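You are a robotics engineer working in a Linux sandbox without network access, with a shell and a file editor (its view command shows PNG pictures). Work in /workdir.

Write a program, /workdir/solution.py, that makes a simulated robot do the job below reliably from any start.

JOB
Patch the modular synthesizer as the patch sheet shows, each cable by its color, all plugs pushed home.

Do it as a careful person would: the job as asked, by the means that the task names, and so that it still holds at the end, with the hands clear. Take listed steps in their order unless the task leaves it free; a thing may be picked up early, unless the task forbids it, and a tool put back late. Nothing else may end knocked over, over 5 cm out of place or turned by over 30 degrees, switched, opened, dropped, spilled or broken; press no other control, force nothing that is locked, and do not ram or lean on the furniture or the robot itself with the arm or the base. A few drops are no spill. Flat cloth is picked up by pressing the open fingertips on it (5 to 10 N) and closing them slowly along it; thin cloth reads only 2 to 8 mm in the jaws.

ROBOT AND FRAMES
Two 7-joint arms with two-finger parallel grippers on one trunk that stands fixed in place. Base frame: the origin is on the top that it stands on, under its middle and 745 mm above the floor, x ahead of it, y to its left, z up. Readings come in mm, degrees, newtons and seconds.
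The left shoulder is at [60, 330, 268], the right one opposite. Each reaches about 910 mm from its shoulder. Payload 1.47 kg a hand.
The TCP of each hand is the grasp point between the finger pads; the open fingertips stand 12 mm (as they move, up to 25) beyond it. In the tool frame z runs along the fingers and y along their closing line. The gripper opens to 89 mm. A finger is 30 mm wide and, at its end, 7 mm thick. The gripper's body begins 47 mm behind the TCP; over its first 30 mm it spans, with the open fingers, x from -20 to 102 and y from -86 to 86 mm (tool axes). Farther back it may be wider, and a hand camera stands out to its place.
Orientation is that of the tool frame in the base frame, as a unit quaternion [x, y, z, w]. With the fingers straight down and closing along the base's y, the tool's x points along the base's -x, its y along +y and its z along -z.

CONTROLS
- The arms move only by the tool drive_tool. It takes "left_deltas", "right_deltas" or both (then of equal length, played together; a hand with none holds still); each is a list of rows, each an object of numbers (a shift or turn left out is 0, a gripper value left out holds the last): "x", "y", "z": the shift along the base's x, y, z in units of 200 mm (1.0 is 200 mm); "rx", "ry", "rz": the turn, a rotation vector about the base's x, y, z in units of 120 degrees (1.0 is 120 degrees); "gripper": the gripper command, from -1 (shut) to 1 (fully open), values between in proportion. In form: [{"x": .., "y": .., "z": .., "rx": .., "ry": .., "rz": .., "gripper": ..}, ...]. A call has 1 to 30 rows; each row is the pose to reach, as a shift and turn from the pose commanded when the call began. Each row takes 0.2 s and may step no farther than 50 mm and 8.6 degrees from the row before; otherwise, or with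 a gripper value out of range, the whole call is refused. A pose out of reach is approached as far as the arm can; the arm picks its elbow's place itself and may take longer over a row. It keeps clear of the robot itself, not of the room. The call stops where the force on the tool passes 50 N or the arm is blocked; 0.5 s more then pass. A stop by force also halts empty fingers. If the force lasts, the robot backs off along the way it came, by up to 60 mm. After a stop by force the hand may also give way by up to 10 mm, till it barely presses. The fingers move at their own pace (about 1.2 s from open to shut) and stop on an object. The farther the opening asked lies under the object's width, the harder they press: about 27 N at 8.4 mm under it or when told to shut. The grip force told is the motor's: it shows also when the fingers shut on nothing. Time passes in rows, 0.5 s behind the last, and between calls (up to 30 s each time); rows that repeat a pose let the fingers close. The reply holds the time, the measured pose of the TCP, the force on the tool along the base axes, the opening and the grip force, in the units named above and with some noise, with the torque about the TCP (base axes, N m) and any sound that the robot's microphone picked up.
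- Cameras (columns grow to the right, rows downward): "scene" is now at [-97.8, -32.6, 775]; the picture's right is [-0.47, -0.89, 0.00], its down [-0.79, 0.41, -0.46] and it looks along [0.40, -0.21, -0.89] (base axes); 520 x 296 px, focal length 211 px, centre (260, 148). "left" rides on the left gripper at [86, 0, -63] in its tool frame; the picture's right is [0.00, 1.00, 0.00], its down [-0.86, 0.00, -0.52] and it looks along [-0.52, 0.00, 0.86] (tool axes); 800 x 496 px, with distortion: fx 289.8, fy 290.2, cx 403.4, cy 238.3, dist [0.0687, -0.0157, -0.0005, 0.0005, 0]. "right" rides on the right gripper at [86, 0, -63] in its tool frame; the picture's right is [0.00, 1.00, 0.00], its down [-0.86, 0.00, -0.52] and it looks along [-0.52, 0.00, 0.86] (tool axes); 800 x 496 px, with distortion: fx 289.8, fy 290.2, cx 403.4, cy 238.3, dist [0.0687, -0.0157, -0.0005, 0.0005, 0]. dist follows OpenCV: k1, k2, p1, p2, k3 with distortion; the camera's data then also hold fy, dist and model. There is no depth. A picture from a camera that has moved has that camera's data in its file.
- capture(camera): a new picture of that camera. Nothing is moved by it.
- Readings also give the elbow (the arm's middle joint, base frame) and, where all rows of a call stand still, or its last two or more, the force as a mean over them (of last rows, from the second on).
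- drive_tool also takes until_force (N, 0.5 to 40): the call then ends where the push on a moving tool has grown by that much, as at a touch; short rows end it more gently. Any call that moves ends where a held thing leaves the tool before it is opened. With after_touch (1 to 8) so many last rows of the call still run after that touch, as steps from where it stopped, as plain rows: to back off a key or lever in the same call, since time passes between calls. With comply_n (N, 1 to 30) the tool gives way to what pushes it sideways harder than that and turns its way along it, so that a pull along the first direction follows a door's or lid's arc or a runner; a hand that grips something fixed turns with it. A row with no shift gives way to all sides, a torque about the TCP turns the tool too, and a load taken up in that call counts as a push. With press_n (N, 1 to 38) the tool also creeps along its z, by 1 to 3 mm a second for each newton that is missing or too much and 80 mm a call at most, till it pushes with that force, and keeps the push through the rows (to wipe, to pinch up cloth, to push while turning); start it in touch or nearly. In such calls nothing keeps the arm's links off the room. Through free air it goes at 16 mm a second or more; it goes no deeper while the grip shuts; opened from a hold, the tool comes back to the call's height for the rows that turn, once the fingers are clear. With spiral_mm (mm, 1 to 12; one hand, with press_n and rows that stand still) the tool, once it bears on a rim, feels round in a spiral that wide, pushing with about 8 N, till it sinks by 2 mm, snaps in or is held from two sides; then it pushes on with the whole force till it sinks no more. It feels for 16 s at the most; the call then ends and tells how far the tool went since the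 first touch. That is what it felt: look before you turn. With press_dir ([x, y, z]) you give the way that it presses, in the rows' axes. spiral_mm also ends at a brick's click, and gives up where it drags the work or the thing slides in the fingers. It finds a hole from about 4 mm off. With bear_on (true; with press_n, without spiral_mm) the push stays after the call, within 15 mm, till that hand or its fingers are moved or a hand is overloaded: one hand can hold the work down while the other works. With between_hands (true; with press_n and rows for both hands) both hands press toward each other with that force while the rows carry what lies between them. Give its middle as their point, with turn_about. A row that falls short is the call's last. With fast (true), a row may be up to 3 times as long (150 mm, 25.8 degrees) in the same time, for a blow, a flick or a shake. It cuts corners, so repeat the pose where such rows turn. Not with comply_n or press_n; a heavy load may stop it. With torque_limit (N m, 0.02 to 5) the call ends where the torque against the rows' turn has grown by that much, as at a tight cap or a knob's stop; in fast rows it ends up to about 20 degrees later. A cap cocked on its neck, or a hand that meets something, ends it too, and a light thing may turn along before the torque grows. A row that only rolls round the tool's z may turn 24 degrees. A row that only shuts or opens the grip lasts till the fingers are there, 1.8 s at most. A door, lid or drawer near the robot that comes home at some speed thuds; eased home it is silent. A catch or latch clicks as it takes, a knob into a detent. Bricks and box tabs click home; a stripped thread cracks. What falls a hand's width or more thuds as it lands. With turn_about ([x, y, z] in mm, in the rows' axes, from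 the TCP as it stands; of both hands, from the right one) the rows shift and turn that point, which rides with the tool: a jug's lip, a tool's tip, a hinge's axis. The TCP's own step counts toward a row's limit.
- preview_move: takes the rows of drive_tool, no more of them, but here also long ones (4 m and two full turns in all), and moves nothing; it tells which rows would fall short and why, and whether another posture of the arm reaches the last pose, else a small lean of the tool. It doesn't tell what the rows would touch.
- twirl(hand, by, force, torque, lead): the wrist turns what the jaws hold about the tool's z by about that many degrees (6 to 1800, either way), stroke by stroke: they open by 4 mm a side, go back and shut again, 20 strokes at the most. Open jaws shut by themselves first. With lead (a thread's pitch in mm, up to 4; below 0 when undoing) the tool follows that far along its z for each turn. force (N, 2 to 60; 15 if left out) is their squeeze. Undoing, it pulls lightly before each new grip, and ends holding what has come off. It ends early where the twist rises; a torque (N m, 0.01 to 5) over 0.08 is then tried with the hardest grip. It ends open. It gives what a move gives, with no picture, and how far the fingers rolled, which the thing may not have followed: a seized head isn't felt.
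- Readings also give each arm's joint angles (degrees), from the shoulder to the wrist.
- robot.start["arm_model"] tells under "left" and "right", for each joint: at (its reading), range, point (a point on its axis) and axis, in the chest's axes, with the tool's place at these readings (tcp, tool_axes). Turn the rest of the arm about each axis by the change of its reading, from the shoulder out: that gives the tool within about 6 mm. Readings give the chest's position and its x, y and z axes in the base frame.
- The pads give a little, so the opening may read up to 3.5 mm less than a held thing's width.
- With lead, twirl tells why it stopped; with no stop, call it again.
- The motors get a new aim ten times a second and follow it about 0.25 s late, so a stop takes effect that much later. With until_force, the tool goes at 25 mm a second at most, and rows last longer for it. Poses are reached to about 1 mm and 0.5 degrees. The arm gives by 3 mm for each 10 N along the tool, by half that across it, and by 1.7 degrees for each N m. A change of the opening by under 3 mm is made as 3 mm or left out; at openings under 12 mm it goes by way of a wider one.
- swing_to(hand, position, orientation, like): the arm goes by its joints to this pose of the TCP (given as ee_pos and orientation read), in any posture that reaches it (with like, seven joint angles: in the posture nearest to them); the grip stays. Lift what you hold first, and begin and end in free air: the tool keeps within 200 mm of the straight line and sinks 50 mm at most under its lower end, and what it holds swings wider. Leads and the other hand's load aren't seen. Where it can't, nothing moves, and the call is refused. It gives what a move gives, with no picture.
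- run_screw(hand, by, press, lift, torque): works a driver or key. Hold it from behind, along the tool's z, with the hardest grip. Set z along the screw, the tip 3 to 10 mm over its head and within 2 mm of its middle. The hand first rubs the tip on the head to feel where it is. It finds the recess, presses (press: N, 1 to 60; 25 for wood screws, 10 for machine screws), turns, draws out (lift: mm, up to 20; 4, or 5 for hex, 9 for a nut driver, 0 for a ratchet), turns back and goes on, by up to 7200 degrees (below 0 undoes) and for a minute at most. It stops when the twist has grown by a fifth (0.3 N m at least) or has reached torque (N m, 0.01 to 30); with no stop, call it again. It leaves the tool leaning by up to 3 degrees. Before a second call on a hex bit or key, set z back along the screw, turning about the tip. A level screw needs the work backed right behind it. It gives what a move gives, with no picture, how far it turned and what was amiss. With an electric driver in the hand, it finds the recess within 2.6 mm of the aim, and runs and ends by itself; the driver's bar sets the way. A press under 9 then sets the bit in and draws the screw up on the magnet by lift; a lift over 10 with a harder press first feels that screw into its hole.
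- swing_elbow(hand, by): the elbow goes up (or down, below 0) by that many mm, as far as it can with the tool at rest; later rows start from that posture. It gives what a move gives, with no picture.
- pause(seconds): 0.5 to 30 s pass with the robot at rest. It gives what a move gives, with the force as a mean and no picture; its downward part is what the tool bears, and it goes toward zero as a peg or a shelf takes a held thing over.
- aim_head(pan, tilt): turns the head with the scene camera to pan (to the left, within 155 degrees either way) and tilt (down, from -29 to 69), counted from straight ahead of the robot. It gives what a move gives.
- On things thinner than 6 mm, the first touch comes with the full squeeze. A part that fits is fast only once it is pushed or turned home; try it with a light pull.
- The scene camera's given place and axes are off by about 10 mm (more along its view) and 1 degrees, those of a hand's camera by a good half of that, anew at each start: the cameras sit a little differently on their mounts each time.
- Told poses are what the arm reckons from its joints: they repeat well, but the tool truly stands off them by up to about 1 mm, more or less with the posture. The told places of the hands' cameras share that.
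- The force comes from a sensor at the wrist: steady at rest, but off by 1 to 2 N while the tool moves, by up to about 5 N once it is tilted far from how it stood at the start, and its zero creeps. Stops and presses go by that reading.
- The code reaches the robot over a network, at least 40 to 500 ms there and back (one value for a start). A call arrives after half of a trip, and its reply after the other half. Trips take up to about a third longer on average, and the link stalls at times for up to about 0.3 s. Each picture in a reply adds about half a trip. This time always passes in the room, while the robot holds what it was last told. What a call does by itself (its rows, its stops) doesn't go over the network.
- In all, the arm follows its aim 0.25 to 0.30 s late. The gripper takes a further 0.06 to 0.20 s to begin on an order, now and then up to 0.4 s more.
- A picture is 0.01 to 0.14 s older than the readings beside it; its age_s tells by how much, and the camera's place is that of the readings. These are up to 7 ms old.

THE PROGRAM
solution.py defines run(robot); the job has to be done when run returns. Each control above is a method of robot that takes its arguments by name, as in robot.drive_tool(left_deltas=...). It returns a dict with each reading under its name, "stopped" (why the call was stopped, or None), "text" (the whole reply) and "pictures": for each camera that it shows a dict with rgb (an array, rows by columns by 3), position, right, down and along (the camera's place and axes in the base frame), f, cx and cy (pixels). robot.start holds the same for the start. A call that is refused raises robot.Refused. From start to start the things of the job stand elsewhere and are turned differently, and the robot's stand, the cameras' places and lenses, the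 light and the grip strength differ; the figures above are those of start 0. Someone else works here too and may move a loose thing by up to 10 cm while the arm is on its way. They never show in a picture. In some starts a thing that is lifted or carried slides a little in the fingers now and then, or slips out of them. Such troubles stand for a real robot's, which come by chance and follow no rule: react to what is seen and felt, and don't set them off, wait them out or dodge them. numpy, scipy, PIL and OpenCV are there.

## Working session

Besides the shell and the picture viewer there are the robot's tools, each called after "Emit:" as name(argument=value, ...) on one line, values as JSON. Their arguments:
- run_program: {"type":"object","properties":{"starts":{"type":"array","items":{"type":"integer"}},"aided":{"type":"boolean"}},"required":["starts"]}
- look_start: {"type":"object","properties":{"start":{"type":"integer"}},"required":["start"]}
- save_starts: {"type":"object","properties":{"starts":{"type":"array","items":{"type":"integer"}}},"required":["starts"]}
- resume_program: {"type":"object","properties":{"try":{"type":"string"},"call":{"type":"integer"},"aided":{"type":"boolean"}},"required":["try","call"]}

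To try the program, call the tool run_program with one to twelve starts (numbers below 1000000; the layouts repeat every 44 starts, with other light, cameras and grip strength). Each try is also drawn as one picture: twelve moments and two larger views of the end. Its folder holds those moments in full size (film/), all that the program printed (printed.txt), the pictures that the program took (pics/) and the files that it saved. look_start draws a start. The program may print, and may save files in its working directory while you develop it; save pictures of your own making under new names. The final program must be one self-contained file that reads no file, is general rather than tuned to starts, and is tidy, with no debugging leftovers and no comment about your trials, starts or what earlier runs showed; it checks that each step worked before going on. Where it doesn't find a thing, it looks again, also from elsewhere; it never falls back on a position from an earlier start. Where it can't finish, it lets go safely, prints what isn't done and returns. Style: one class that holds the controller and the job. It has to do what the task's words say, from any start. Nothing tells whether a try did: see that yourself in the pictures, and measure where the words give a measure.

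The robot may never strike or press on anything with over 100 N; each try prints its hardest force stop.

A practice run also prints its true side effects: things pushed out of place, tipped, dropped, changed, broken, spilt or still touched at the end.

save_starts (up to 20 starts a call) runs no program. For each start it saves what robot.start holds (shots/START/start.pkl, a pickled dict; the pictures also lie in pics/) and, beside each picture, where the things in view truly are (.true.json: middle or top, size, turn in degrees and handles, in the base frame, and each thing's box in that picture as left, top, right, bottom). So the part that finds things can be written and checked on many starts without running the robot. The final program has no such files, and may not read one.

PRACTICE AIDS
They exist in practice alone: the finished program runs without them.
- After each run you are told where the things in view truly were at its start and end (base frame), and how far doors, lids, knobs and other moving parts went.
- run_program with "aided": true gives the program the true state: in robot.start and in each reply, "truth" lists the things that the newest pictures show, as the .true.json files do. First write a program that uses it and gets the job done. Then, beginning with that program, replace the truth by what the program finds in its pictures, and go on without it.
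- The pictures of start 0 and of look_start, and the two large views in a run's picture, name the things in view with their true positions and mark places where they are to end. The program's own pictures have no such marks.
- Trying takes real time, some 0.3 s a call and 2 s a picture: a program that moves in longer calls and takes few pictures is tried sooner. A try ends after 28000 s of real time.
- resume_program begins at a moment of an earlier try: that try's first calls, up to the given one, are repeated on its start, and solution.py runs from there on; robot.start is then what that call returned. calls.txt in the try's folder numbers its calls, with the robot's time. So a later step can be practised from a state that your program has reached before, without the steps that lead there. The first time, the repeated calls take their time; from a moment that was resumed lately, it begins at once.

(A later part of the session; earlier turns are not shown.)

```bash
cd /workdir && sed -n 860,1300p dev/core.py; cat dev/log.py
```

```text
        """Look at the plug from close by, lower the fingertips round it and shut them."""
        self.missed.append(plug.front)
        self.grip(PLUG_OPENING + 13)
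        self.travel(raised(self.grasp_pose(plug, grasp), 35))
        view = self.look()
        seen, reversal = (fit_plug([view], plug.colour, front, axis, [6, 6, 0.03, 10, 0.1]) for front, axis
                          in ((plug.front, plug.axis), (plug.front - 30 * plug.axis, -plug.axis)))
        if seen.quality < max(0.7, reversal.quality + 0.06):
            raise RuntimeError(f"the {plug.colour} plug isn't as it seemed")
        if self.grasp_pose(seen, grasp) is None and np.linalg.norm(seen.front - plug.front) < 2:
            seen = plug
        pose = self.grasp_pose(seen, grasp)
        if pose is None:
            raise RuntimeError(f"the {plug.colour} plug has moved out of reach")
        seen = swung(seen, grasp.skew)
        self.grip(PLUG_OPENING + abs(grasp.skew) / 3)
        self.move(raised(pose, 22), raised(pose, 11))
        if self.feel(raised(pose, -4), 3.0, stride=1.5):
            surplus = self.pose()[2] - pad_reach(pose[4]) - underside(seen)
            if self.pose()[2] - pose[2] > 3.5:
                raise RuntimeError(f"something lies beside the {plug.colour} plug")
            if abs(surplus) < 2.5:
                seen.front[2] += surplus
            self.nudge(0.7 * UP)
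        self.grip(0)
        pose = self.pose()
        front, axis = (np.array([seen.front - pose[:3], seen.axis]) @ tool_axes(pose)) * [1, 0, 1]
        self.held = SimpleNamespace(colour=plug.colour, front=front, axis=unit(axis))
        self.check_hold()
        self.move(raised(pose, 30), stride=10)
        self.check_hold()
        self.missed.pop()

    def check_hold(self):
        if not 8 < self.reading["right_opening"] < 11.5:
            raise RuntimeError(f"the {self.held.colour} plug isn't in the fingers")

    def see_held(self, view):
        """Note where the view shows the plug to be in the fingers."""
        pose = self.pose()
        axes = tool_axes(pose)
        plug = fit_plug([view], self.held.colour, pose[:3] + axes @ self.held.front,
                        axes @ self.held.axis, [5, 2, 0.3, 1, 0.5], upward=axes[:, 0])
        if plug.quality < 0.45:
            raise RuntimeError(f"the {plug.colour} plug doesn't sit right in the fingers")
        self.held.front = (plug.front - pose[:3]) @ axes * [1, 0, 1]
        return plug

    def hang_point(self, pose):
        """Where the tip of the cable's other plug hangs while the hand has that pose."""
        axes = tool_axes(pose)
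        leaving = -axes @ self.held.axis
        drop = CABLE + PIN + BARREL + BOOT - 10 - 0.32 * np.degrees(np.arcsin(leaving[2]))
        side = -np.sign(self.held.axis[0]) * turn(pose[3])[:, 0]
        return pose[:3] + axes @ boot_end(self.held) + 30 * side - drop * UP

    def lay_out(self, other_end, station):
        """Lift the cable till it hangs free and lay its other plug down at the station."""
        here = self.pose()
        top = make_pose([max(other_end[0], 230), other_end[1], HANG_Z], here[3], 0)
        self.move(make_pose([*here[:2], TRAVEL_Z], *here[3:5]), top, tolerance=40, until_force=7)
        self.check_hold()
        over, near, *poses = self.laying_poses(station, self.hang_point(make_pose([0, 0, 0], self.panel.yaw, 0)))
        self.move(over, stride=25, tolerance=40)
        self.unwind()
        self.check_hold()
        self.note_laid(station)
        self.move(near, stride=12, tolerance=15)
        self.move(*poses, stride=14, tolerance=15)
        self.check_hold()

    def note_laid(self, station):
        self.last_seen[self.held.colour] = in_plane(self.panel, self.lying(station).front).imag
        self.poor_stations.append(station.tip)

    def carry(self, jack, other_jack):
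        """Bring the cable's second plug to its jack, leaving the slack away from the other jacks."""
        here = self.pose()
        ends = JACKS[[jack, other_jack]]
        between = 1j * ends.imag.mean()
        in_front = ends.real.min() < 0
        near = on_plane(self.panel, ends[1])[:2]
        pull = (near - here[:2]) * max(1 - 190 / np.linalg.norm(near - here[:2]), 0)
        x, y, _ = on_plane(self.panel, between + (0 if in_front else 80))
        turning = [max(x, self.shoulder[0] + 205), y, 250]
        self.move(make_pose([*here[:2], max(here[2], 125)], *here[3:5]),
                  make_pose([*(here[:2] + pull), TRAVEL_Z], *here[3:5]),
                  make_pose(turning, here[3], 0), until_force=7, tolerance=15)
        if in_front:
            slack = ((between - 70, 215, 30), (1j * ends[0].imag - 70, 165, 30))
        else:
            slack = ((between + 130, 190, 10), (ends[0] + 85, 165, 18))
        self.move(make_pose(turning, self.panel.yaw, 0),
                  *(make_pose([*on_plane(self.panel, spot)[:2], z], self.panel.yaw, tilt) for spot, z, tilt in slack),
                  stride=20, tolerance=15)
        self.check_hold()

    def let_go(self):
        self.grip(PLUG_OPENING)
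        self.held = None
        pose = self.pose()
        self.move(pose + [*(-25 * tool_axes(pose)[:, 2] + 30 * UP), 0, 0, 0], stride=15, tolerance=10)

    def put_down(self):
        """Lower the held plug till it or the fingers touch something, and let go of it."""
        for _ in range(4):
            pose = self.pose()
            if self.feel(raised(pose, max(-150, pad_reach(pose[4]) - pose[2])), 3.0, stride=5):
                self.nudge(UP)
                break
        self.let_go()

    def aim(self, view, jack):
        """Where the view shows the jack to be, going by its neighbours if it is covered."""
        frame = plane(on_plane(self.panel, JACKS[jack]), self.panel.yaw)
        marks = find_rings(view, frame, lattice(62, 112, 0.25)) + JACKS[jack]
        offsets = [(abs(spot - JACKS[jack]), mark - spot) for spot in JACKS for mark in marks
                   if abs(mark - spot) < 6]
        if not offsets:
            return frame.origin
        weights = [1 / (distance + 8) ** 2 for distance, _ in offsets]
        return on_plane(frame, np.average([offset for _, offset in offsets], weights=weights))

    def cover(self, views, point):
        """The spots round the jack on which all views show a cable."""
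        spots = lattice(14, 14, 1.0)
        points = on_plane(plane(point, self.panel.yaw), spots, 2.0)
        shown = np.fmin.reduce([sample(view, vividness(view), points) for view in views])
        return spots[(shown > 0.5) & (abs(spots) < 14)]

    def rake(self, point, yaw, spots, attempt):
        """Sweep a cable that lies on the spots away from the jack with the pin."""
        way = np.sqrt(-np.sum((spots - spots.mean()) ** 2) + 1e-6)
        way *= (np.sign((spots.mean() / way).real) or 1) / abs(way) * (-1) ** (attempt // 2)
        frame = plane(point, self.panel.yaw)
        start = self.upright_pose(on_plane(frame, spots.mean() - 9 * way, PIN), yaw)
        self.move(raised(start, 16), raised(start, 6), stride=10)
        self.feel(raised(start, -3), 2.5, stride=1.5)
        end = self.upright_pose(on_plane(frame, 32 * way.real + 15j * way.imag), yaw)
        end[2] = self.pose()[2] + 1.2
        self.nudge(1.2 * UP)
        self.feel(end, 4.0)
        self.move(raised(self.pose(), 22), stride=10)

    def plug_in(self, jack):
        """Set the held plug's pin into the jack, as far as it goes with a light push."""
        sweeps = tries = 0
        while tries < 3:
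            point = on_plane(self.panel, JACKS[jack])
            yaw = self.clear_pose(jack, lambda yaw: self.upright_pose(point + UNSEATED * UP, yaw))[3]
            aside = np.copysign(20, self.pose()[1] - point[1]) * turn(yaw)[:, 1]
            views = []
            for shift, tilt in ((aside + 55 * UP, 18), (24 * UP, 30)):
                pose = self.upright_pose(point + PIN * UP + shift, yaw)
                self.move(make_pose(pose[:3], yaw, tilt), stride=15, tolerance=8)
                views.append(self.look())
            self.check_hold()
            if self.track_panel(views[0]):
                self.move(raised(self.pose(), 40))
                tries += 1
                continue
            self.see_held(views[1])
            point = self.aim(views[1], jack)
            spots = self.cover(views, point)
            if (abs(spots) < 5.5).sum() > 6 and sweeps < 4:
                self.rake(point, yaw, spots, sweeps)
                sweeps += 1
                continue
            seated = self.upright_pose(point, yaw)
            self.move(raised(seated, PIN + 10), raised(seated, PIN + 4), stride=10)
            reply = self.drive([{}] * 3, press_n=9, press_dir=[0, 0, -1], spiral_mm=4 + 2 * tries)
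            self.check_hold()
            if -4 < self.pose()[2] - seated[2] < PIN - 4.5:
                self.plugged[jack] = self.held.colour
                self.note_snap(jack, reply)
                self.grip(PLUG_OPENING)
                self.held = None
                return
            self.move(raised(self.pose(), 25), stride=10)
            tries += 1
        raise RuntimeError(f"the pin doesn't find {JACK_NAMES[jack]}")

    def note_snap(self, jack, reply):
        if "snap" in str(reply.get("heard")):
            self.snapped.add(jack)

    def pinch(self, jack, height):
        """Shut the fingertips, at that height, on the plug in the jack; give their opening."""
        def pose_at(yaw):
            pose = make_pose(on_plane(self.panel, JACKS[jack], height), yaw, 28)
            pose[:3] -= PAD_END * tool_axes(pose)[:, 2]
            return pose

        pose = self.clear_pose(jack, pose_at)
        if np.linalg.norm(pose[:3] - self.pose()[:3]) > 45:
            behind = pose + [*(22 * turn(pose[3])[:, 0]), 0, 0, 0]
            self.grip(PLUG_OPENING + 5)
            self.travel(raised(behind, 45))
            self.move(behind, stride=10, until_force=6)
        self.move(pose, stride=6, until_force=6)
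        self.grip(0)
        if self.reading["right_opening"] < 2:
            self.note_empty(jack)
            raise RuntimeError(f"there is no plug in {JACK_NAMES[jack]}")
        return self.reading["right_opening"]

    def push_home(self, jack):
        """Shut the fingers on the plug's boot and push till it has snapped in."""
        self.vain_pushes[jack] += 1
        boot = BARREL + 5 + (0 if jack in self.snapped else UNSEATED)
        if self.pinch(jack, boot) > 8.6:
            self.grip(PLUG_OPENING)
            self.pinch(jack, boot + 5)
        lowest = self.pose()[2] - 22
        for _ in range(20):
            reply = self.nudge([*(0.12 * self.force()[:2]), -2.0])
            self.note_snap(jack, reply)
            pushed = self.force()[2] > (20 if jack in self.snapped else 39)
            if pushed or reply["stopped"] or self.pose()[2] < lowest:
                break
        self.nudge([*(0.12 * self.force()[:2]), 0.25 * self.force()[2]])
        self.let_go()
        if not self.is_seated(jack):
            raise RuntimeError(f"the plug in {JACK_NAMES[jack]} isn't home")
        self.home.add(jack)
        self.vain_pushes[jack] = 0

    def is_seated(self, jack):
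        """See from the side whether the barrel is down on the panel; if it is hidden, go by ear."""
        point = on_plane(self.panel, JACKS[jack])
        for aside in (0, 28, -28):
            self.move(make_pose(on_plane(self.panel, JACKS[jack] + 25 + 1j * aside, 95), self.panel.yaw, 35))
            plug = fit_plug([self.look()], self.plugged[jack], point + 2 * UP, -UP, [5, 2, 0.3, 1, 1],
                            upward=self.panel.axes[:, 0])
            if plug.quality > 0.75:
                return plug.front[2] - point[2] < (2.5 if jack in self.snapped else 1.5)
        return jack in self.snapped

    def draw_out(self, jack):
        """Take the plug out of the jack again."""
        self.pinch(jack, 16)
        pose = self.pose()
        front = on_plane(self.panel, JACKS[jack], 0 if jack in self.snapped else UNSEATED) - pose[:3]
        front, axis = (np.array([front, -UP]) @ tool_axes(pose)) * [1, 0, 1]
        self.held = SimpleNamespace(colour=self.plugged[jack], front=front, axis=unit(axis))
        self.check_hold()
        self.move(raised(pose, 30), stride=4, tolerance=8)
        self.check_hold()
        self.note_empty(jack)

    # ---- the job

    def find_station(self, colour, jacks, views=None):
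        station = self.plan_station(views or self.overview(), colour, jacks)
        if station.tip is None:
            raise RuntimeError(f"there is no room for the {colour} cable")
        return station

    def first_end(self, colour, views):
        """Take either plug, lay the other one out, and set the first into its jack."""
        station = self.find_station(colour, self.patch[colour], views)
        for plugs in self.find_plugs(colour, 6):
            choice = self.choose(plugs, PATCHING_GRASPS) or self.choose(plugs, CARRYING_GRASPS)
            if choice:
                break
        else:
            raise RuntimeError(f"no {colour} plug can be taken")
        plug, grasp = choice
        self.take(plug, grasp)
        self.lay_out(next((other.front for other in plugs if other is not plug), plug.front), station)
        if grasp in PATCHING_GRASPS:
            self.plug_in(station.jack)
            self.let_go()
        else:
            self.put_down()

    def second_end(self, colour, jack, first_jack):
        """Patch the cable's loose plug; if it lies badly, lay it out anew."""
        plugs = next(filter(None, self.find_plugs(colour, 2)), [])
        if first_jack not in self.plugged:
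            return
        if choice := self.choose(plugs, PATCHING_GRASPS):
            self.take(*choice)
            self.poor_stations = []
            self.carry(jack, first_jack)
            self.plug_in(jack)
            self.push_home(jack)
        elif not (first_jack in self.snapped and self.move_aside(colour, plugs, first_jack)):
            station = self.find_station(colour, self.patch[colour])
            self.draw_out(first_jack)
            self.lay_out(plugs[0].front if plugs else self.pose(), station)
            self.plug_in(station.jack)
            self.let_go()

    def move_aside(self, colour, plugs, jack):
        """Carry the loose plug of a cable that is fast in the jack to a station; tell whether it went."""
        station = self.find_station(colour, [jack])
        goals = {grasp: self.grasp_pose(self.lying(station), grasp) for grasp in CARRYING_GRASPS}
        choice = self.choose(plugs, [grasp for grasp, goal in goals.items() if goal is not None])
        if choice:
            self.take(*choice)
            self.note_laid(station)
            self.travel(raised(goals[choice[1]], 25), until_force=7)
            self.put_down()
        return bool(choice)

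    def advance(self, colour, views):
        """Take the next step with the cable; views of the board as it is now may be given."""
        first, second = sorted(self.patch[colour],
                               key=lambda jack: (jack not in self.plugged, jack not in self.home))
        if first not in self.plugged:
            self.first_end(colour, views)
        elif second not in self.plugged:
            self.second_end(colour, second, first)
        else:
            if self.vain_pushes[second] >= 2:
                self.vain_pushes[second] = 0
                self.draw_out(second)
                self.plug_in(second)
            self.push_home(second)

    def patch_one(self, colours):
        """Patch one of the cables and take it off the list: the first, unless it lacks room."""
        views = self.overview()
        colour = min(colours[:2], key=lambda colour: 20 * colours.index(colour)
                     + self.plan_station(views, colour, self.patch[colour]).cost)
        colours.remove(colour)
        for step in range(10):
            if not self.is_done(colour):
                self.attempt(self.advance, colour, None if step else views)

    def attempt(self, step, *arguments):
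        """Take the step; if it goes wrong, say so and free the hand. Tell whether it went well."""
        try:
            step(*arguments)
            return True
        except (RuntimeError, self.robot.Refused) as trouble:
            print(f"Setback: {trouble}.")
        for remedy in (self.release, self.rise):
            try:
                remedy()
            except (RuntimeError, self.robot.Refused) as trouble:
                print(f"Setback: {trouble}.")
        return False

    def release(self):
        held, self.held = self.held, None
        if held is not None and 3 < self.reading["right_opening"] < 11.5:
            self.put_down()
        self.grip(PLUG_OPENING)

    def rise(self):
        pose = self.pose()
        self.move(make_pose([*pose[:2], max(pose[2], TRAVEL_Z)], *pose[3:5]), tolerance=50)

    def is_done(self, colour):
        return self.home.issuperset(self.patch[colour])

    def run(self):
        if not all(any(self.attempt(step) for _ in range(3)) for step in (self.read_sheet, self.calibrate)):
            print("Not done: no cable is patched.")
            return
        # From the panel's middle outward, and front jacks before plugs stand behind them.
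        order = sorted(self.patch, key=lambda colour: abs(JACKS[self.patch[colour]].imag).max()
                       + 2.5 * JACKS[self.patch[colour]].real.min())
        for _ in range(2):
            colours = [colour for colour in order if not self.is_done(colour)]
            for _ in range(len(colours) + 2):
                if colours:
                    self.attempt(self.patch_one, colours)
            self.attempt(self.overview)
            if all(map(self.is_done, order)):
                print("All cables are patched and pushed home.")
                return
        for colour in order:
            for jack in set(self.patch[colour]) - self.home:
                print(f"Not done: the {colour} cable isn't home in {JACK_NAMES[jack]}.")


def run(robot):
    Patcher(robot).run()


import pickle as _pk, traceback as _tb, time as _time
np.set_printoptions(suppress=True, linewidth=220, precision=1)
_LOG = open('log.txt', 'w')
def _log(*a): print(*a, file=_LOG, flush=True)
def _short(v):
    if isinstance(v, SimpleNamespace):
        return '{' + ' '.join(f'{k}={_short(x)}' for k, x in vars(v).items() if k in ('colour', 'front', 'axis', 'quality', 'views', 'change', 'origin', 'yaw', 'tip', 'way', 'floor', 'jack', 'cost')) + '}'
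    if isinstance(v, np.ndarray): return str(np.round(v, 3).tolist()) if v.shape == (3,) and abs(np.linalg.norm(v) - 1) < 1e-3 else str(v)
    if isinstance(v, (list, tuple)): return '(' + ', '.join(map(_short, v)) + ')'
    if isinstance(v, complex): return f'{v:.1f}'
    if isinstance(v, float): return f'{v:.2f}'
    return str(v)
class _Robot:
    def __init__(s, r): s.r = r; s.Refused = r.Refused; s.start = r.start; s.n = 0; s.pics = 0; s.last = r.start; s.truth = None
    def __getattr__(s, name):
        def call(**k):
            rep = getattr(s.r, name)(**k); s.n += 1
            if name == 'capture':
                s.pics += 1; s.truth = rep.get('truth')
                _log(f'   #{s.n} PIC {s.pics} {k["camera"]}')
                _pk.dump(dict({a: b for a, b in rep['pictures'][k['camera']].items() if a != 'rgb'}, truth=s.truth, state={a: b for a, b in s.last.items() if a not in ('pictures', 'arm_model', 'truth')}), open(f'p{s.n}.pkl', 'wb'))
            elif name == 'preview_move':
                if 'short' in rep['text']: _log(f'   #{s.n} preview', rep['text'][29:130])
            else:
                s.last = rep
                if rep['time_s'] > _TMAX: raise KeyboardInterrupt('time')
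                h = 'left' if 'left_deltas' in k else 'right'
                e = Rotation.from_matrix(Rotation.from_quat(rep[h + '_orientation']).as_matrix() * [1, -1, -1]).as_euler('ZYX', degrees=True)
                _log(f'   #{s.n} t{rep["time_s"]:.0f} {h[0]}{len(k.get(h+"_deltas",[]))}', np.array(rep[h + '_ee_pos']), e, 'F', np.array(rep[h + '_contact_force']), 'o', rep[h + '_opening'], 'q', np.round(rep[h + '_joint angles']).astype(int).tolist(), {a: b for a, b in k.items() if 'deltas' not in a} or '', (rep['stopped'] or '').replace('stopped in row', 'STOP').replace('(right hand): ', '')[:110], rep.get('heard') or '')
            return rep
        return call
def _traced(name):
    f = getattr(Patcher, name)
    def g(s, *a, **k):
        if name in _ENTER: _log('>', name, _short([x for x in a if not hasattr(x, 'rgb') and not (isinstance(x, list) and x and hasattr(x[0], 'rgb')) and not (isinstance(x, np.ndarray) and x.dtype == complex)]))
        r = f(s, *a, **k)
        if name == 'track_panel':
            if r: _log('!! panel moved', _short(s.panel))
            return r
        if r is not None or name not in _ENTER: _log('<', name, '' if name == 'overview' else (len(r), int((abs(r) < 7).sum())) if name == 'cover' else _short(r))
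        if name == 'calibrate': _log('  panel', _short(s.panel), 'mount', np.round(s.mount['right'], 2).tolist(), 'white', s.white['right'].round(2).tolist())
        if name == 'overview': _log('  seen', {c: int(y) for c, y in s.last_seen.items()})
        if name == 'take': _log('  held', _short(s.held))
        if name in ('pick_out', 'see_held', 'is_seated') and s.robot.truth:
            c = a[1] if name == 'pick_out' else s.held.colour if s.held else s.plugged.get(a[0])
            _log('  truth', [(t['centre'], t['yaw'], t['tilt']) for t in s.robot.truth if t['name'] == f'{c} synth plug'])
        return r
    setattr(Patcher, name, g)
_ENTER = ('advance', 'take', 'lay_out', 'carry', 'plug_in', 'release', 'push_home', 'rake', 'draw_out', 'put_down', 'take_cable', 'note_empty', 'move_aside')
for _n in _ENTER + ('calibrate', 'overview', 'pick_out', 'plan_station', 'see_held', 'aim', 'is_seated', 'cover', 'track_panel'):
    if hasattr(Patcher, _n): _traced(_n)
_fp = fit_plug
def fit_plug(views, colour, front, axis, sigma, **k):
    r = _fp(views, colour, front, axis, sigma, **k)
    if len(views) == 1 and sigma[-1] != 0.5: _log('  fit', _short(r))
    return r
def print(*a, _p=print, **k):
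    _p(*a, **k)
    if 'file' not in k: _p('!!', *a, file=_LOG, flush=True)
    _N[0] += 'file' not in k and 'Setback' in str(a)
    if 'file' not in k and _N[0] > _MAX: raise KeyboardInterrupt('too many setbacks')
_N = [0]; _MAX = 4; _TMAX = 1400
def run(robot):
    p = Patcher(_Robot(robot))
    try: p.run()
    except KeyboardInterrupt as e: _log('ABORT', e)
    except Exception:
        _log(_tb.format_exc()); raise
    finally:
        _pk.dump({k: v for k, v in vars(p).items() if k in ('mount', 'white', 'panel', 'sheet', 'patch', 'plugged')}, open('state.pkl', 'wb'))
```

```bash
cd /workdir && cp dev/core.py dev/core_v4.py && cat dev/core.py dev/log.py > solution.py && python3 -c "import solution" && rm -f log.txt
```

```text
(no output)
```

Emit:
run_program(starts=[0,2,3,5], aided=true)

```text
start 0: the program ran to its end; ended at 803 s after 441 calls; force stops 0; side effects: ms yellow cable is still touched; picture: runs/016_start0/film.png
truly, at the start (base frame, mm): red synth cable middle [294.0, 29.0, 11.0]; yellow synth cable middle [311.0, -563.0, 11.0]; yellow synth plug middle [201.0, -549.0, 14.0], turned -88.0 degrees; yellow synth plug middle [202.0, -583.0, 14.0], turned -88.0 degrees; green synth cable middle [292.0, 97.0, 11.0]; green synth plug middle [182.0, 111.0, 14.0], turned -88.0 degrees; blue synth cable middle [312.0, -631.0, 11.0]; blue synth plug middle [203.0, -617.0, 14.0], turned -88.0 degrees; blue synth plug middle [204.0, -651.0, 14.0], turned -88.0 degrees; pink synth cable middle [296.0, -39.0, 11.0]; patch sheet middle [563.0, -238.0, 133.0], turned -84.0 degrees; synth kit board middle [282.0, -269.0, 5.0], turned -88.0 degrees
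truly, at the end (base frame, mm): red synth cable middle [245.0, -272.0, 85.0]; red synth plug middle [251.0, -318.0, 65.0], turned 90.0 degrees; red synth plug middle [250.0, -286.0, 65.0], turned 91.0 degrees; yellow synth cable middle [259.0, -380.0, 75.0]; yellow synth plug middle [252.0, -350.0, 65.0], turned -68.0 degrees; yellow synth plug middle [255.0, -447.0, 65.0], turned 88.0 degrees; green synth cable middle [246.0, -423.0, 76.0]; green synth plug middle [254.0, -414.0, 65.0], turned -66.0 degrees; green synth plug middle [211.0, -463.0, 71.0], turned 56.0 degrees; blue synth cable middle [184.0, -256.0, 69.0]; blue synth plug middle [207.0, -336.0, 65.0], turned 92.0 degrees; pink synth cable middle [296.0, -39.0, 11.0]; modular synthesizer middle [258.0, -302.0, 38.0], turned -88.0 degrees; synth kit board middle [282.0, -268.0, 5.0], turned -88.0 degrees; yellow band t-shirt middle [312.0, 308.0, 35.0], its own corners (two of the hem, then the upper outer ends) [[354.0, 334.0, 1.0], [314.0, 297.0, 1.0], [199.0, 335.0, 1.0], [282.0, 344.0, 1.0]], the middle of its top edge [280.0, 329.0, 59.0], 16% lying open; patch sheet middle [563.0, -238.0, 133.0], turned -84.0 degrees
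truly, parts that move: piano eighth octave c key slides from 0 (shut) to 10 (open) mm: -0 at the start, -0 to -0 on the way, -0 at the end; piano seventh octave b key slides from 0 (shut) to 10 (open) mm: -0 at the start, -0 to -0 on the way, -0 at the end; piano seventh octave a key slides from 0 (shut) to 10 (open) mm: -0 at the start, -0 to -0 on the way, -0 at the end; piano seventh octave a sharp key slides from 0 (shut) to 10 (open) mm: -0 at the start, -0 to -0 on the way, -0 at the end; piano seventh octave g key slides from 0 (shut) to 10 (open) mm: -0 at the start, -0 to -0 on the way, -0 at the end; piano seventh octave g sharp key slides from 0 (shut) to 10 (open) mm: -0 at the start, -0 to -0 on the way, -0 at the end; piano seventh octave f key slides from 0 (shut) to 10 (open) mm: -0 at the start, -0 to -0 on the way, -0 at the end; piano seventh octave e key slides from 0 (shut) to 10 (open) mm: -0 at the start, -0 to -0 on the way, -0 at the end
Setback: the plug in WOBBLE SINE isn't home.
Setback: the right hand didn't get there (stopped in row 5 (right hand): the force on the tool changed by as much as was asked; the commanded pose now lies on the row's line, as far along as the tool got).
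Setback: the right hand didn't get there (stopped in row 5 (right hand): the force on the tool changed by as much as was asked; the commanded pose now lies on the row's line, as far along as the tool got).
Setback: the right hand didn't get there (stopped in row 4 (right hand): the force on the tool changed by as much as was asked; the commanded pose now lies on the row's line, as far along as the tool got).
Setback: the right hand didn't get there (stopped in row 5 (right hand): the force on the tool changed by as much as was asked; the commanded pose now lies on the row's line, as far along as the tool got).

start 2: the program ran to its end; ended at 976 s after 526 calls; force stops 0; side effects: none; picture: runs/016_start2/film.png
truly, at the start (base frame, mm): red synth cable middle [303.0, 18.0, 11.0]; yellow synth cable middle [284.0, -574.0, 11.0]; yellow synth plug middle [175.0, -553.0, 14.0], turned -92.0 degrees; yellow synth plug middle [174.0, -587.0, 14.0], turned -92.0 degrees; green synth cable middle [305.0, 86.0, 11.0]; blue synth cable middle [282.0, -642.0, 11.0]; blue synth plug middle [173.0, -621.0, 14.0], turned -92.0 degrees; blue synth plug middle [172.0, -655.0, 14.0], turned -92.0 degrees; pink synth cable middle [301.0, -50.0, 11.0]; patch sheet middle [571.0, -158.0, 133.0], turned -92.0 degrees; synth kit board middle [273.0, -278.0, 5.0], turned -92.0 degrees; modular synthesizer middle [247.0, -310.0, 38.0], turned -92.0 degrees
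truly, at the end (base frame, mm): red synth cable middle [245.0, -276.0, 89.0]; red synth plug middle [239.0, -326.0, 65.0], turned 102.0 degrees; red synth plug middle [240.0, -294.0, 65.0], turned 104.0 degrees; yellow synth cable middle [244.0, -390.0, 73.0]; yellow synth plug middle [238.0, -358.0, 65.0], turned -69.0 degrees; yellow synth plug middle [235.0, -454.0, 65.0], turned 99.0 degrees; green synth cable middle [165.0, -435.0, 118.0]; green synth plug middle [190.0, -469.0, 65.0], turned 71.0 degrees; green synth plug middle [236.0, -422.0, 65.0], turned 143.0 degrees; blue synth cable middle [176.0, -261.0, 70.0]; blue synth plug middle [243.0, -198.0, 65.0], turned -85.0 degrees; blue synth plug middle [195.0, -341.0, 65.0], turned 108.0 degrees; pink synth cable middle [227.0, -255.0, 101.0]; pink synth plug middle [237.0, -390.0, 65.0], turned -118.0 degrees; modular synthesizer middle [248.0, -311.0, 38.0], turned -92.0 degrees; yellow band t-shirt middle [312.0, 308.0, 35.0], its own corners (two of the hem, then the upper outer ends) [[354.0, 334.0, 1.0], [314.0, 297.0, 1.0], [199.0, 335.0, 1.0], [282.0, 344.0, 1.0]], the middle of its top edge [280.0, 329.0, 59.0], 16% lying open
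truly, parts that move: piano eighth octave c key slides from 0 (shut) to 10 (open) mm: -0 at the start, -0 to -0 on the way, -0 at the end; piano seventh octave b key slides from 0 (shut) to 10 (open) mm: -0 at the start, -0 to -0 on the way, -0 at the end; piano seventh octave a key slides from 0 (shut) to 10 (open) mm: -0 at the start, -0 to -0 on the way, -0 at the end; piano seventh octave g key slides from 0 (shut) to 10 (open) mm: -0 at the start, -0 to -0 on the way, -0 at the end; piano seventh octave g sharp key slides from 0 (shut) to 10 (open) mm: -0 at the start, -0 to -0 on the way, -0 at the end; piano seventh octave f sharp key slides from 0 (shut) to 10 (open) mm: -0 at the start, -0 to -0 on the way, -0 at the end; piano seventh octave f key slides from 0 (shut) to 10 (open) mm: -0 at the start, -0 to -0 on the way, -0 at the end; piano seventh octave e key slides from 0 (shut) to 10 (open) mm: -0 at the start, -0 to -0 on the way, -0 at the end
Setback: the right hand didn't get there (stopped in row 5 (right hand): the force on the tool changed by as much as was asked; the commanded pose now lies on the row's line, as far along as the tool got).
Setback: the right hand didn't get there (stopped in row 5 (right hand): the force on the tool changed by as much as was asked; the commanded pose now lies on the row's line, as far along as the tool got).
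Setback: the right hand didn't get there (stopped in row 4 (right hand): the force on the tool changed by as much as was asked; the commanded pose now lies on the row's line, as far along as the tool got).
All cables are patched and pushed home.

start 3: the program ran to its end; ended at 1403 s after 611 calls; force stops 0; side effects: none; picture: runs/016_start3/film.png
truly, at the start (base frame, mm): red synth cable middle [321.0, 18.0, 11.0]; yellow synth cable middle [305.0, -574.0, 11.0]; yellow synth plug middle [196.0, -554.0, 14.0], turned -92.0 degrees; yellow synth plug middle [195.0, -587.0, 14.0], turned -92.0 degrees; green synth cable middle [322.0, 86.0, 11.0]; blue synth cable middle [302.0, -642.0, 11.0]; blue synth plug middle [194.0, -621.0, 14.0], turned -92.0 degrees; blue synth plug middle [193.0, -655.0, 14.0], turned -92.0 degrees; pink synth cable middle [318.0, -50.0, 11.0]; patch sheet middle [561.0, -131.0, 133.0], turned -93.0 degrees; synth kit board middle [292.0, -278.0, 5.0], turned -92.0 degrees; modular synthesizer middle [266.0, -310.0, 38.0], turned -92.0 degrees
truly, at the end (base frame, mm): red synth cable middle [272.0, -321.0, 74.0]; red synth plug middle [258.0, -326.0, 65.0], turned -24.0 degrees; red synth plug middle [259.0, -294.0, 69.0], turned 114.0 degrees; yellow synth cable middle [261.0, -390.0, 79.0]; yellow synth plug middle [257.0, -358.0, 65.0], turned -64.0 degrees; yellow synth plug middle [255.0, -455.0, 65.0], turned 97.0 degrees; green synth cable middle [322.0, 86.0, 11.0]; green synth plug middle [213.0, 106.0, 14.0], turned -92.0 degrees; green synth plug middle [213.0, 72.0, 14.0], turned -92.0 degrees; blue synth cable middle [195.0, -261.0, 71.0]; blue synth plug middle [262.0, -198.0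, 66.0], turned -85.0 degrees; blue synth plug middle [214.0, -341.0, 65.0], turned 115.0 degrees; pink synth cable middle [318.0, -50.0, 11.0]; pink synth plug middle [209.0, -30.0, 14.0], turned -92.0 degrees; pink synth plug middle [209.0, -64.0, 14.0], turned -91.0 degrees; yellow band t-shirt middle [312.0, 308.0, 35.0], its own corners (two of the hem, then the upper outer ends) [[354.0, 334.0, 1.0], [314.0, 297.0, 1.0], [199.0, 335.0, 1.0], [282.0, 344.0, 1.0]], the middle of its top edge [280.0, 329.0, 59.0], 16% lying open
truly, parts that move: piano eighth octave c key slides from 0 (shut) to 10 (open) mm: -0 at the start, -0 to -0 on the way, -0 at the end; piano seventh octave b key slides from 0 (shut) to 10 (open) mm: -0 at the start, -0 to -0 on the way, -0 at the end; piano seventh octave a key slides from 0 (shut) to 10 (open) mm: -0 at the start, -0 to -0 on the way, -0 at the end; piano seventh octave g key slides from 0 (shut) to 10 (open) mm: -0 at the start, -0 to -0 on the way, -0 at the end; piano seventh octave a sharp key slides from 0 (shut) to 10 (open) mm: -0 at the start, -0 to -0 on the way, -0 at the end; piano seventh octave g sharp key slides from 0 (shut) to 10 (open) mm: -0 at the start, -0 to -0 on the way, -0 at the end; piano seventh octave f sharp key slides from 0 (shut) to 10 (open) mm: -0 at the start, -0 to -0 on the way, -0 at the end; piano seventh octave f key slides from 0 (shut) to 10 (open) mm: -0 at the start, -0 to -0 on the way, -0 at the end

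start 5: the program ran to its end; ended at 1012 s after 539 calls; force stops 0; side effects: none; picture: runs/016_start5/film.png
truly, at the start (base frame, mm): red synth cable middle [293.0, 60.0, 11.0]; yellow synth cable middle [336.0, -531.0, 11.0]; yellow synth plug middle [226.0, -522.0, 14.0], turned -86.0 degrees; yellow synth plug middle [228.0, -556.0, 14.0], turned -86.0 degrees; green synth cable middle [288.0, 127.0, 11.0]; blue synth cable middle [340.0, -599.0, 11.0]; blue synth plug middle [231.0, -590.0, 14.0], turned -86.0 degrees; blue synth plug middle [233.0, -624.0, 14.0], turned -86.0 degrees; pink synth cable middle [298.0, -8.0, 11.0]; patch sheet middle [575.0, -214.0, 133.0], turned -89.0 degrees; synth kit board middle [294.0, -238.0, 5.0], turned -86.0 degrees; modular synthesizer middle [272.0, -273.0, 38.0], turned -86.0 degrees; yellow band t-shirt middle [312.0, 308.0, 35.0], its own corners (two of the hem, then the upper outer ends) [[354.0, 335.0, 1.0], [314.0, 298.0, 1.0], [199.0, 335.0, 1.0], [282.0, 344.0, 1.0]], the middle of its top edge [280.0, 329.0, 59.0], 16% lying open
truly, at the end (base frame, mm): red synth cable middle [257.0, -242.0, 86.0]; red synth plug middle [265.0, -290.0, 65.0], turned 80.0 degrees; red synth plug middle [263.0, -258.0, 65.0], turned 112.0 degrees; yellow synth cable middle [273.0, -346.0, 74.0]; yellow synth plug middle [267.0, -322.0, 65.0], turned -62.0 degrees; yellow synth plug middle [274.0, -417.0, 65.0], turned 89.0 degrees; green synth cable middle [264.0, -394.0, 74.0]; green synth plug middle [272.0, -385.0, 65.0], turned -66.0 degrees; green synth plug middle [232.0, -436.0, 65.0], turned 76.0 degrees; blue synth cable middle [195.0, -230.0, 70.0]; blue synth plug middle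 [256.0, -162.0, 65.0], turned -80.0 degrees; blue synth plug middle [222.0, -309.0, 65.0], turned 105.0 degrees; pink synth cable middle [243.0, -223.0, 99.0]; pink synth plug middle [251.0, -98.0, 65.0], turned 102.0 degrees; pink synth plug middle [270.0, -354.0, 67.0], turned -112.0 degrees; modular synthesizer middle [272.0, -273.0, 38.0], turned -86.0 degrees
truly, parts that move: piano eighth octave c key slides from 0 (shut) to 10 (open) mm: -0 at the start, -0 to -0 on the way, -0 at the end; piano seventh octave b key slides from 0 (shut) to 10 (open) mm: -0 at the start, -0 to -0 on the way, -0 at the end; piano seventh octave a key slides from 0 (shut) to 10 (open) mm: -0 at the start, -0 to -0 on the way, -0 at the end; piano seventh octave g key slides from 0 (shut) to 10 (open) mm: -0 at the start, -0 to -0 on the way, -0 at the end; piano seventh octave a sharp key slides from 0 (shut) to 10 (open) mm: -0 at the start, -0 to -0 on the way, -0 at the end; piano seventh octave g sharp key slides from 0 (shut) to 10 (open) mm: -0 at the start, -0 to -0 on the way, -0 at the end; piano seventh octave f key slides from 0 (shut) to 10 (open) mm: -0 at the start, -0 to -0 on the way, -0 at the end; piano seventh octave f sharp key slides from 0 (shut) to 10 (open) mm: -0 at the start, -0 to -0 on the way, -0 at the end
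Setback: the right hand didn't get there (stopped in row 5 (right hand): the force on the tool changed by as much as was asked; the commanded pose now lies on the row's line, as far along as the tool got).
Setback: the right hand didn't get there (stopped in row 5 (right hand): the force on the tool changed by as much as was asked; the commanded pose now lies on the row's line, as far along as the tool got).
Setback: the right hand didn't get there (stopped in row 4 (right hand): the force on the tool changed by as much as was asked; the commanded pose now lies on the row's line, as far along as the tool got).
All cables are patched and pushed home.
```

```bash
cd /workdir && cat dev/s.sh dev/l.sh && dev/s.sh 016_start0 | cut -c1-230 | head -150
```

```text
#!/bin/bash
# s.sh run [from] : steps only, with call number and time
awk -v a=${2:-0} -v b=${3:-99999} '/^   #/{n=substr($1,2)+0; if($2 ~ /^t[0-9]/) t=$2; if(n>=a&&n<=b&&$0 ~ /snap|pop|thud|crack/) print "  ",n,t,"HEARD",$NF; next} n>=a&&n<=b&&!/^  (truth|seen|held|panel|fit)|^< (aim|see_held|overview|calib)|^> (lay_out|carry|release)/{print n,t,$0}' /workdir/runs/$1/log.txt | sed -e 's/  */ /g' -e 's/\[ /[/g' -e 's/ change=\[[^]]*\]//g' -e 's/colour=//g' -e 's/\(quality=0\.[0-9][0-9]\)[0-9]*/\1/g' -e 's/views=//g' -e 's/quality=/q/g' -e 's/front=//g' -e 's/axis=//g' -e '/cover (0, 0)/d' -e 's/^\(.*> take\) ({.*}, /\1 /' | cut -c1-${W:-170}
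#!/bin/bash
# l.sh run from to  : calls with numbers in range, with trace lines
awk -v a=$2 -v b=$3 '/^   #/{n=substr($1,2)+0} n>=a&&n<=b' /workdir/runs/$1/log.txt | sed -e 's/  */ /g' -e 's/\[ /[/g' -e 's/ change=\[[^]]*\]//g' | { if [ -z "$Q" ]; then sed -e 's/ q \[[^]]*\]//'; else cat; fi; } | cut -c1-${W:-200}
23 t41 < plan_station {tip=-39.0-156.0j way=1.0+0.0j floor=54.80 jack=13 cost=6.60}
23 t41 < plan_station {tip=-39.0-156.0j way=1.0+0.0j floor=54.80 jack=6 cost=0.00}
23 t41 > advance (blue)
23 t41 < plan_station {tip=-39.0-156.0j way=1.0+0.0j floor=54.80 jack=13 cost=6.60}
29 t48 < pick_out ({blue [194.6 -649.6 14. ] [-1.0, -0.031, -0.0] 3 q0.98}, {blue [193.6 -615.7 14. ] [-0.999, -0.034, -0.0] 3 q0.98})
29 t48 > take (30, 30, 0, False))
46 t103 > plug_in (13)
55 t116 > advance (blue, None)
62 t124 < pick_out ({blue [220.2 -447.3 59.8] [-0.958, -0.288, 0.0] 3 q0.94})
62 t124 > take (30, 30, 0, False))
76 t166 > plug_in (2)
83 t175 > push_home (2)
100 t192 < is_seated False
100 t192 !! Setback: the plug in WOBBLE SINE isn't home.
102 t194 > advance (blue, None)
102 t194 > push_home (13)
 113 t207 HEARD snap
119 t213 < is_seated True
119 t213 > advance (blue, None)
119 t213 > push_home (2)
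 134 t231 HEARD snap
139 t235 < is_seated True
146 t245 < plan_station {tip=-30.0-162.0j way=1.0+0.0j floor=54.80 jack=6 cost=0.00}
146 t245 < plan_station {tip=-12.0+30.0j way=1.0+0.0j floor=54.80 jack=9 cost=11.22}
146 t245 > advance (red)
146 t245 < plan_station {tip=-30.0-162.0j way=1.0+0.0j floor=54.80 jack=6 cost=0.00}
152 t253 < pick_out ({red [174.8 44. 14. ] [-1.0, -0.027, -0.0] 3 q0.97}, {red [176. 10.1 14. ] [-1.0, -0.029, -0.0] 3 q0.96})
152 t253 > take (30, 30, 0, False))
169 t309 > plug_in (6)
178 t324 > advance (red, None)
185 t332 < pick_out ({red [228.5 -450.2 59.8] [-0.937, 0.349, 0.0] 3 q0.92})
185 t332 > take (30, 30, 16, False))
199 t374 > plug_in (5)
206 t385 > push_home (5)
 215 t394 HEARD snap
221 t399 < is_seated True
221 t399 > advance (red, None)
221 t399 > push_home (6)
 237 t421 HEARD snap
243 t427 < is_seated True
250 t437 < plan_station {tip=-57.0-336.0j way=1.0+0.0j floor=9.00 jack=14 cost=64.10}
250 t437 < plan_station {tip=-30.0-312.0j way=1.0+0.0j floor=9.00 jack=10 cost=5.00}
250 t437 > advance (yellow)
250 t437 < plan_station {tip=-30.0-312.0j way=1.0+0.0j floor=9.00 jack=10 cost=5.00}
256 t446 < pick_out ({yellow [193.3 -581.5 14. ] [-1.0, -0.029, -0.0] 3 q0.96}, {yellow [192.9 -547.4 14. ] [-1.0, -0.027, -0.0] 3 q0.94})
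256 t446 > take (30, 30, 0, False))
273 t503 > plug_in (10)
282 t517 > advance (yellow, None)
289 t524 < pick_out ({yellow [233.3 -592. 14. ] [-0.902, -0.433, -0.0] 3 q0.97})
289 t524 > take (40, 29, 0, False))
303 t568 > plug_in (7)
310 t579 > push_home (7)
 318 t587 HEARD snap
325 t594 < is_seated True
325 t594 > advance (yellow, None)
325 t594 > push_home (10)
 335 t607 HEARD snap
342 t613 < is_seated True
349 t623 < plan_station {tip=-39.0-318.0j way=1.0+0.0j floor=9.00 jack=14 cost=6.80}
349 t623 < plan_station {tip=-21.0+330.0j way=1.0+0.0j floor=9.00 jack=0 cost=0.00}
349 t623 > advance (green)
349 t623 < plan_station {tip=-39.0-318.0j way=1.0+0.0j floor=9.00 jack=14 cost=6.80}
355 t630 < pick_out ({green [173.7 77.8 14. ] [-1.0, -0.031, -0.0] 3 q0.98}, {green [172.8 111.8 14. ] [-1.0, -0.029, -0.0] 3 q0.98})
355 t630 > take (30, 30, 0, False))
372 t688 > plug_in (14)
381 t702 > advance (green, None)
388 t711 < pick_out ({green [249.5 -588.1 14. ] [-0.841, -0.541, -0.0] 3 q0.97})
388 t711 > take (40, 29, -16, False))
402 t752 > plug_in (9)
406 t755 < cover (41, 0)
409 t764 > push_home (9)
 417 t772 HEARD snap
423 t777 < is_seated True
423 t777 > advance (green, None)
423 t777 > push_home (14)
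426 t782 !! Setback: the right hand didn't get there (stopped in row 5 (right hand): the force on the tool changed by as much as was asked; the commanded pose now lies on
428 t784 > advance (green, None)
428 t784 > push_home (14)
431 t789 !! Setback: the right hand didn't get there (stopped in row 5 (right hand): the force on the tool changed by as much as was asked; the commanded pose now lies on
433 t792 > advance (green, None)
433 t792 > draw_out (14)
436 t796 !! Setback: the right hand didn't get there (stopped in row 4 (right hand): the force on the tool changed by as much as was asked; the commanded pose now lies on
438 t798 > advance (green, None)
438 t798 > push_home (14)
441 t803 !! Setback: the right hand didn't get there (stopped in row 5 (right hand): the force on the tool changed by as much as was asked; the commanded pose now lies on
441 t803 ABORT too many setbacks
```

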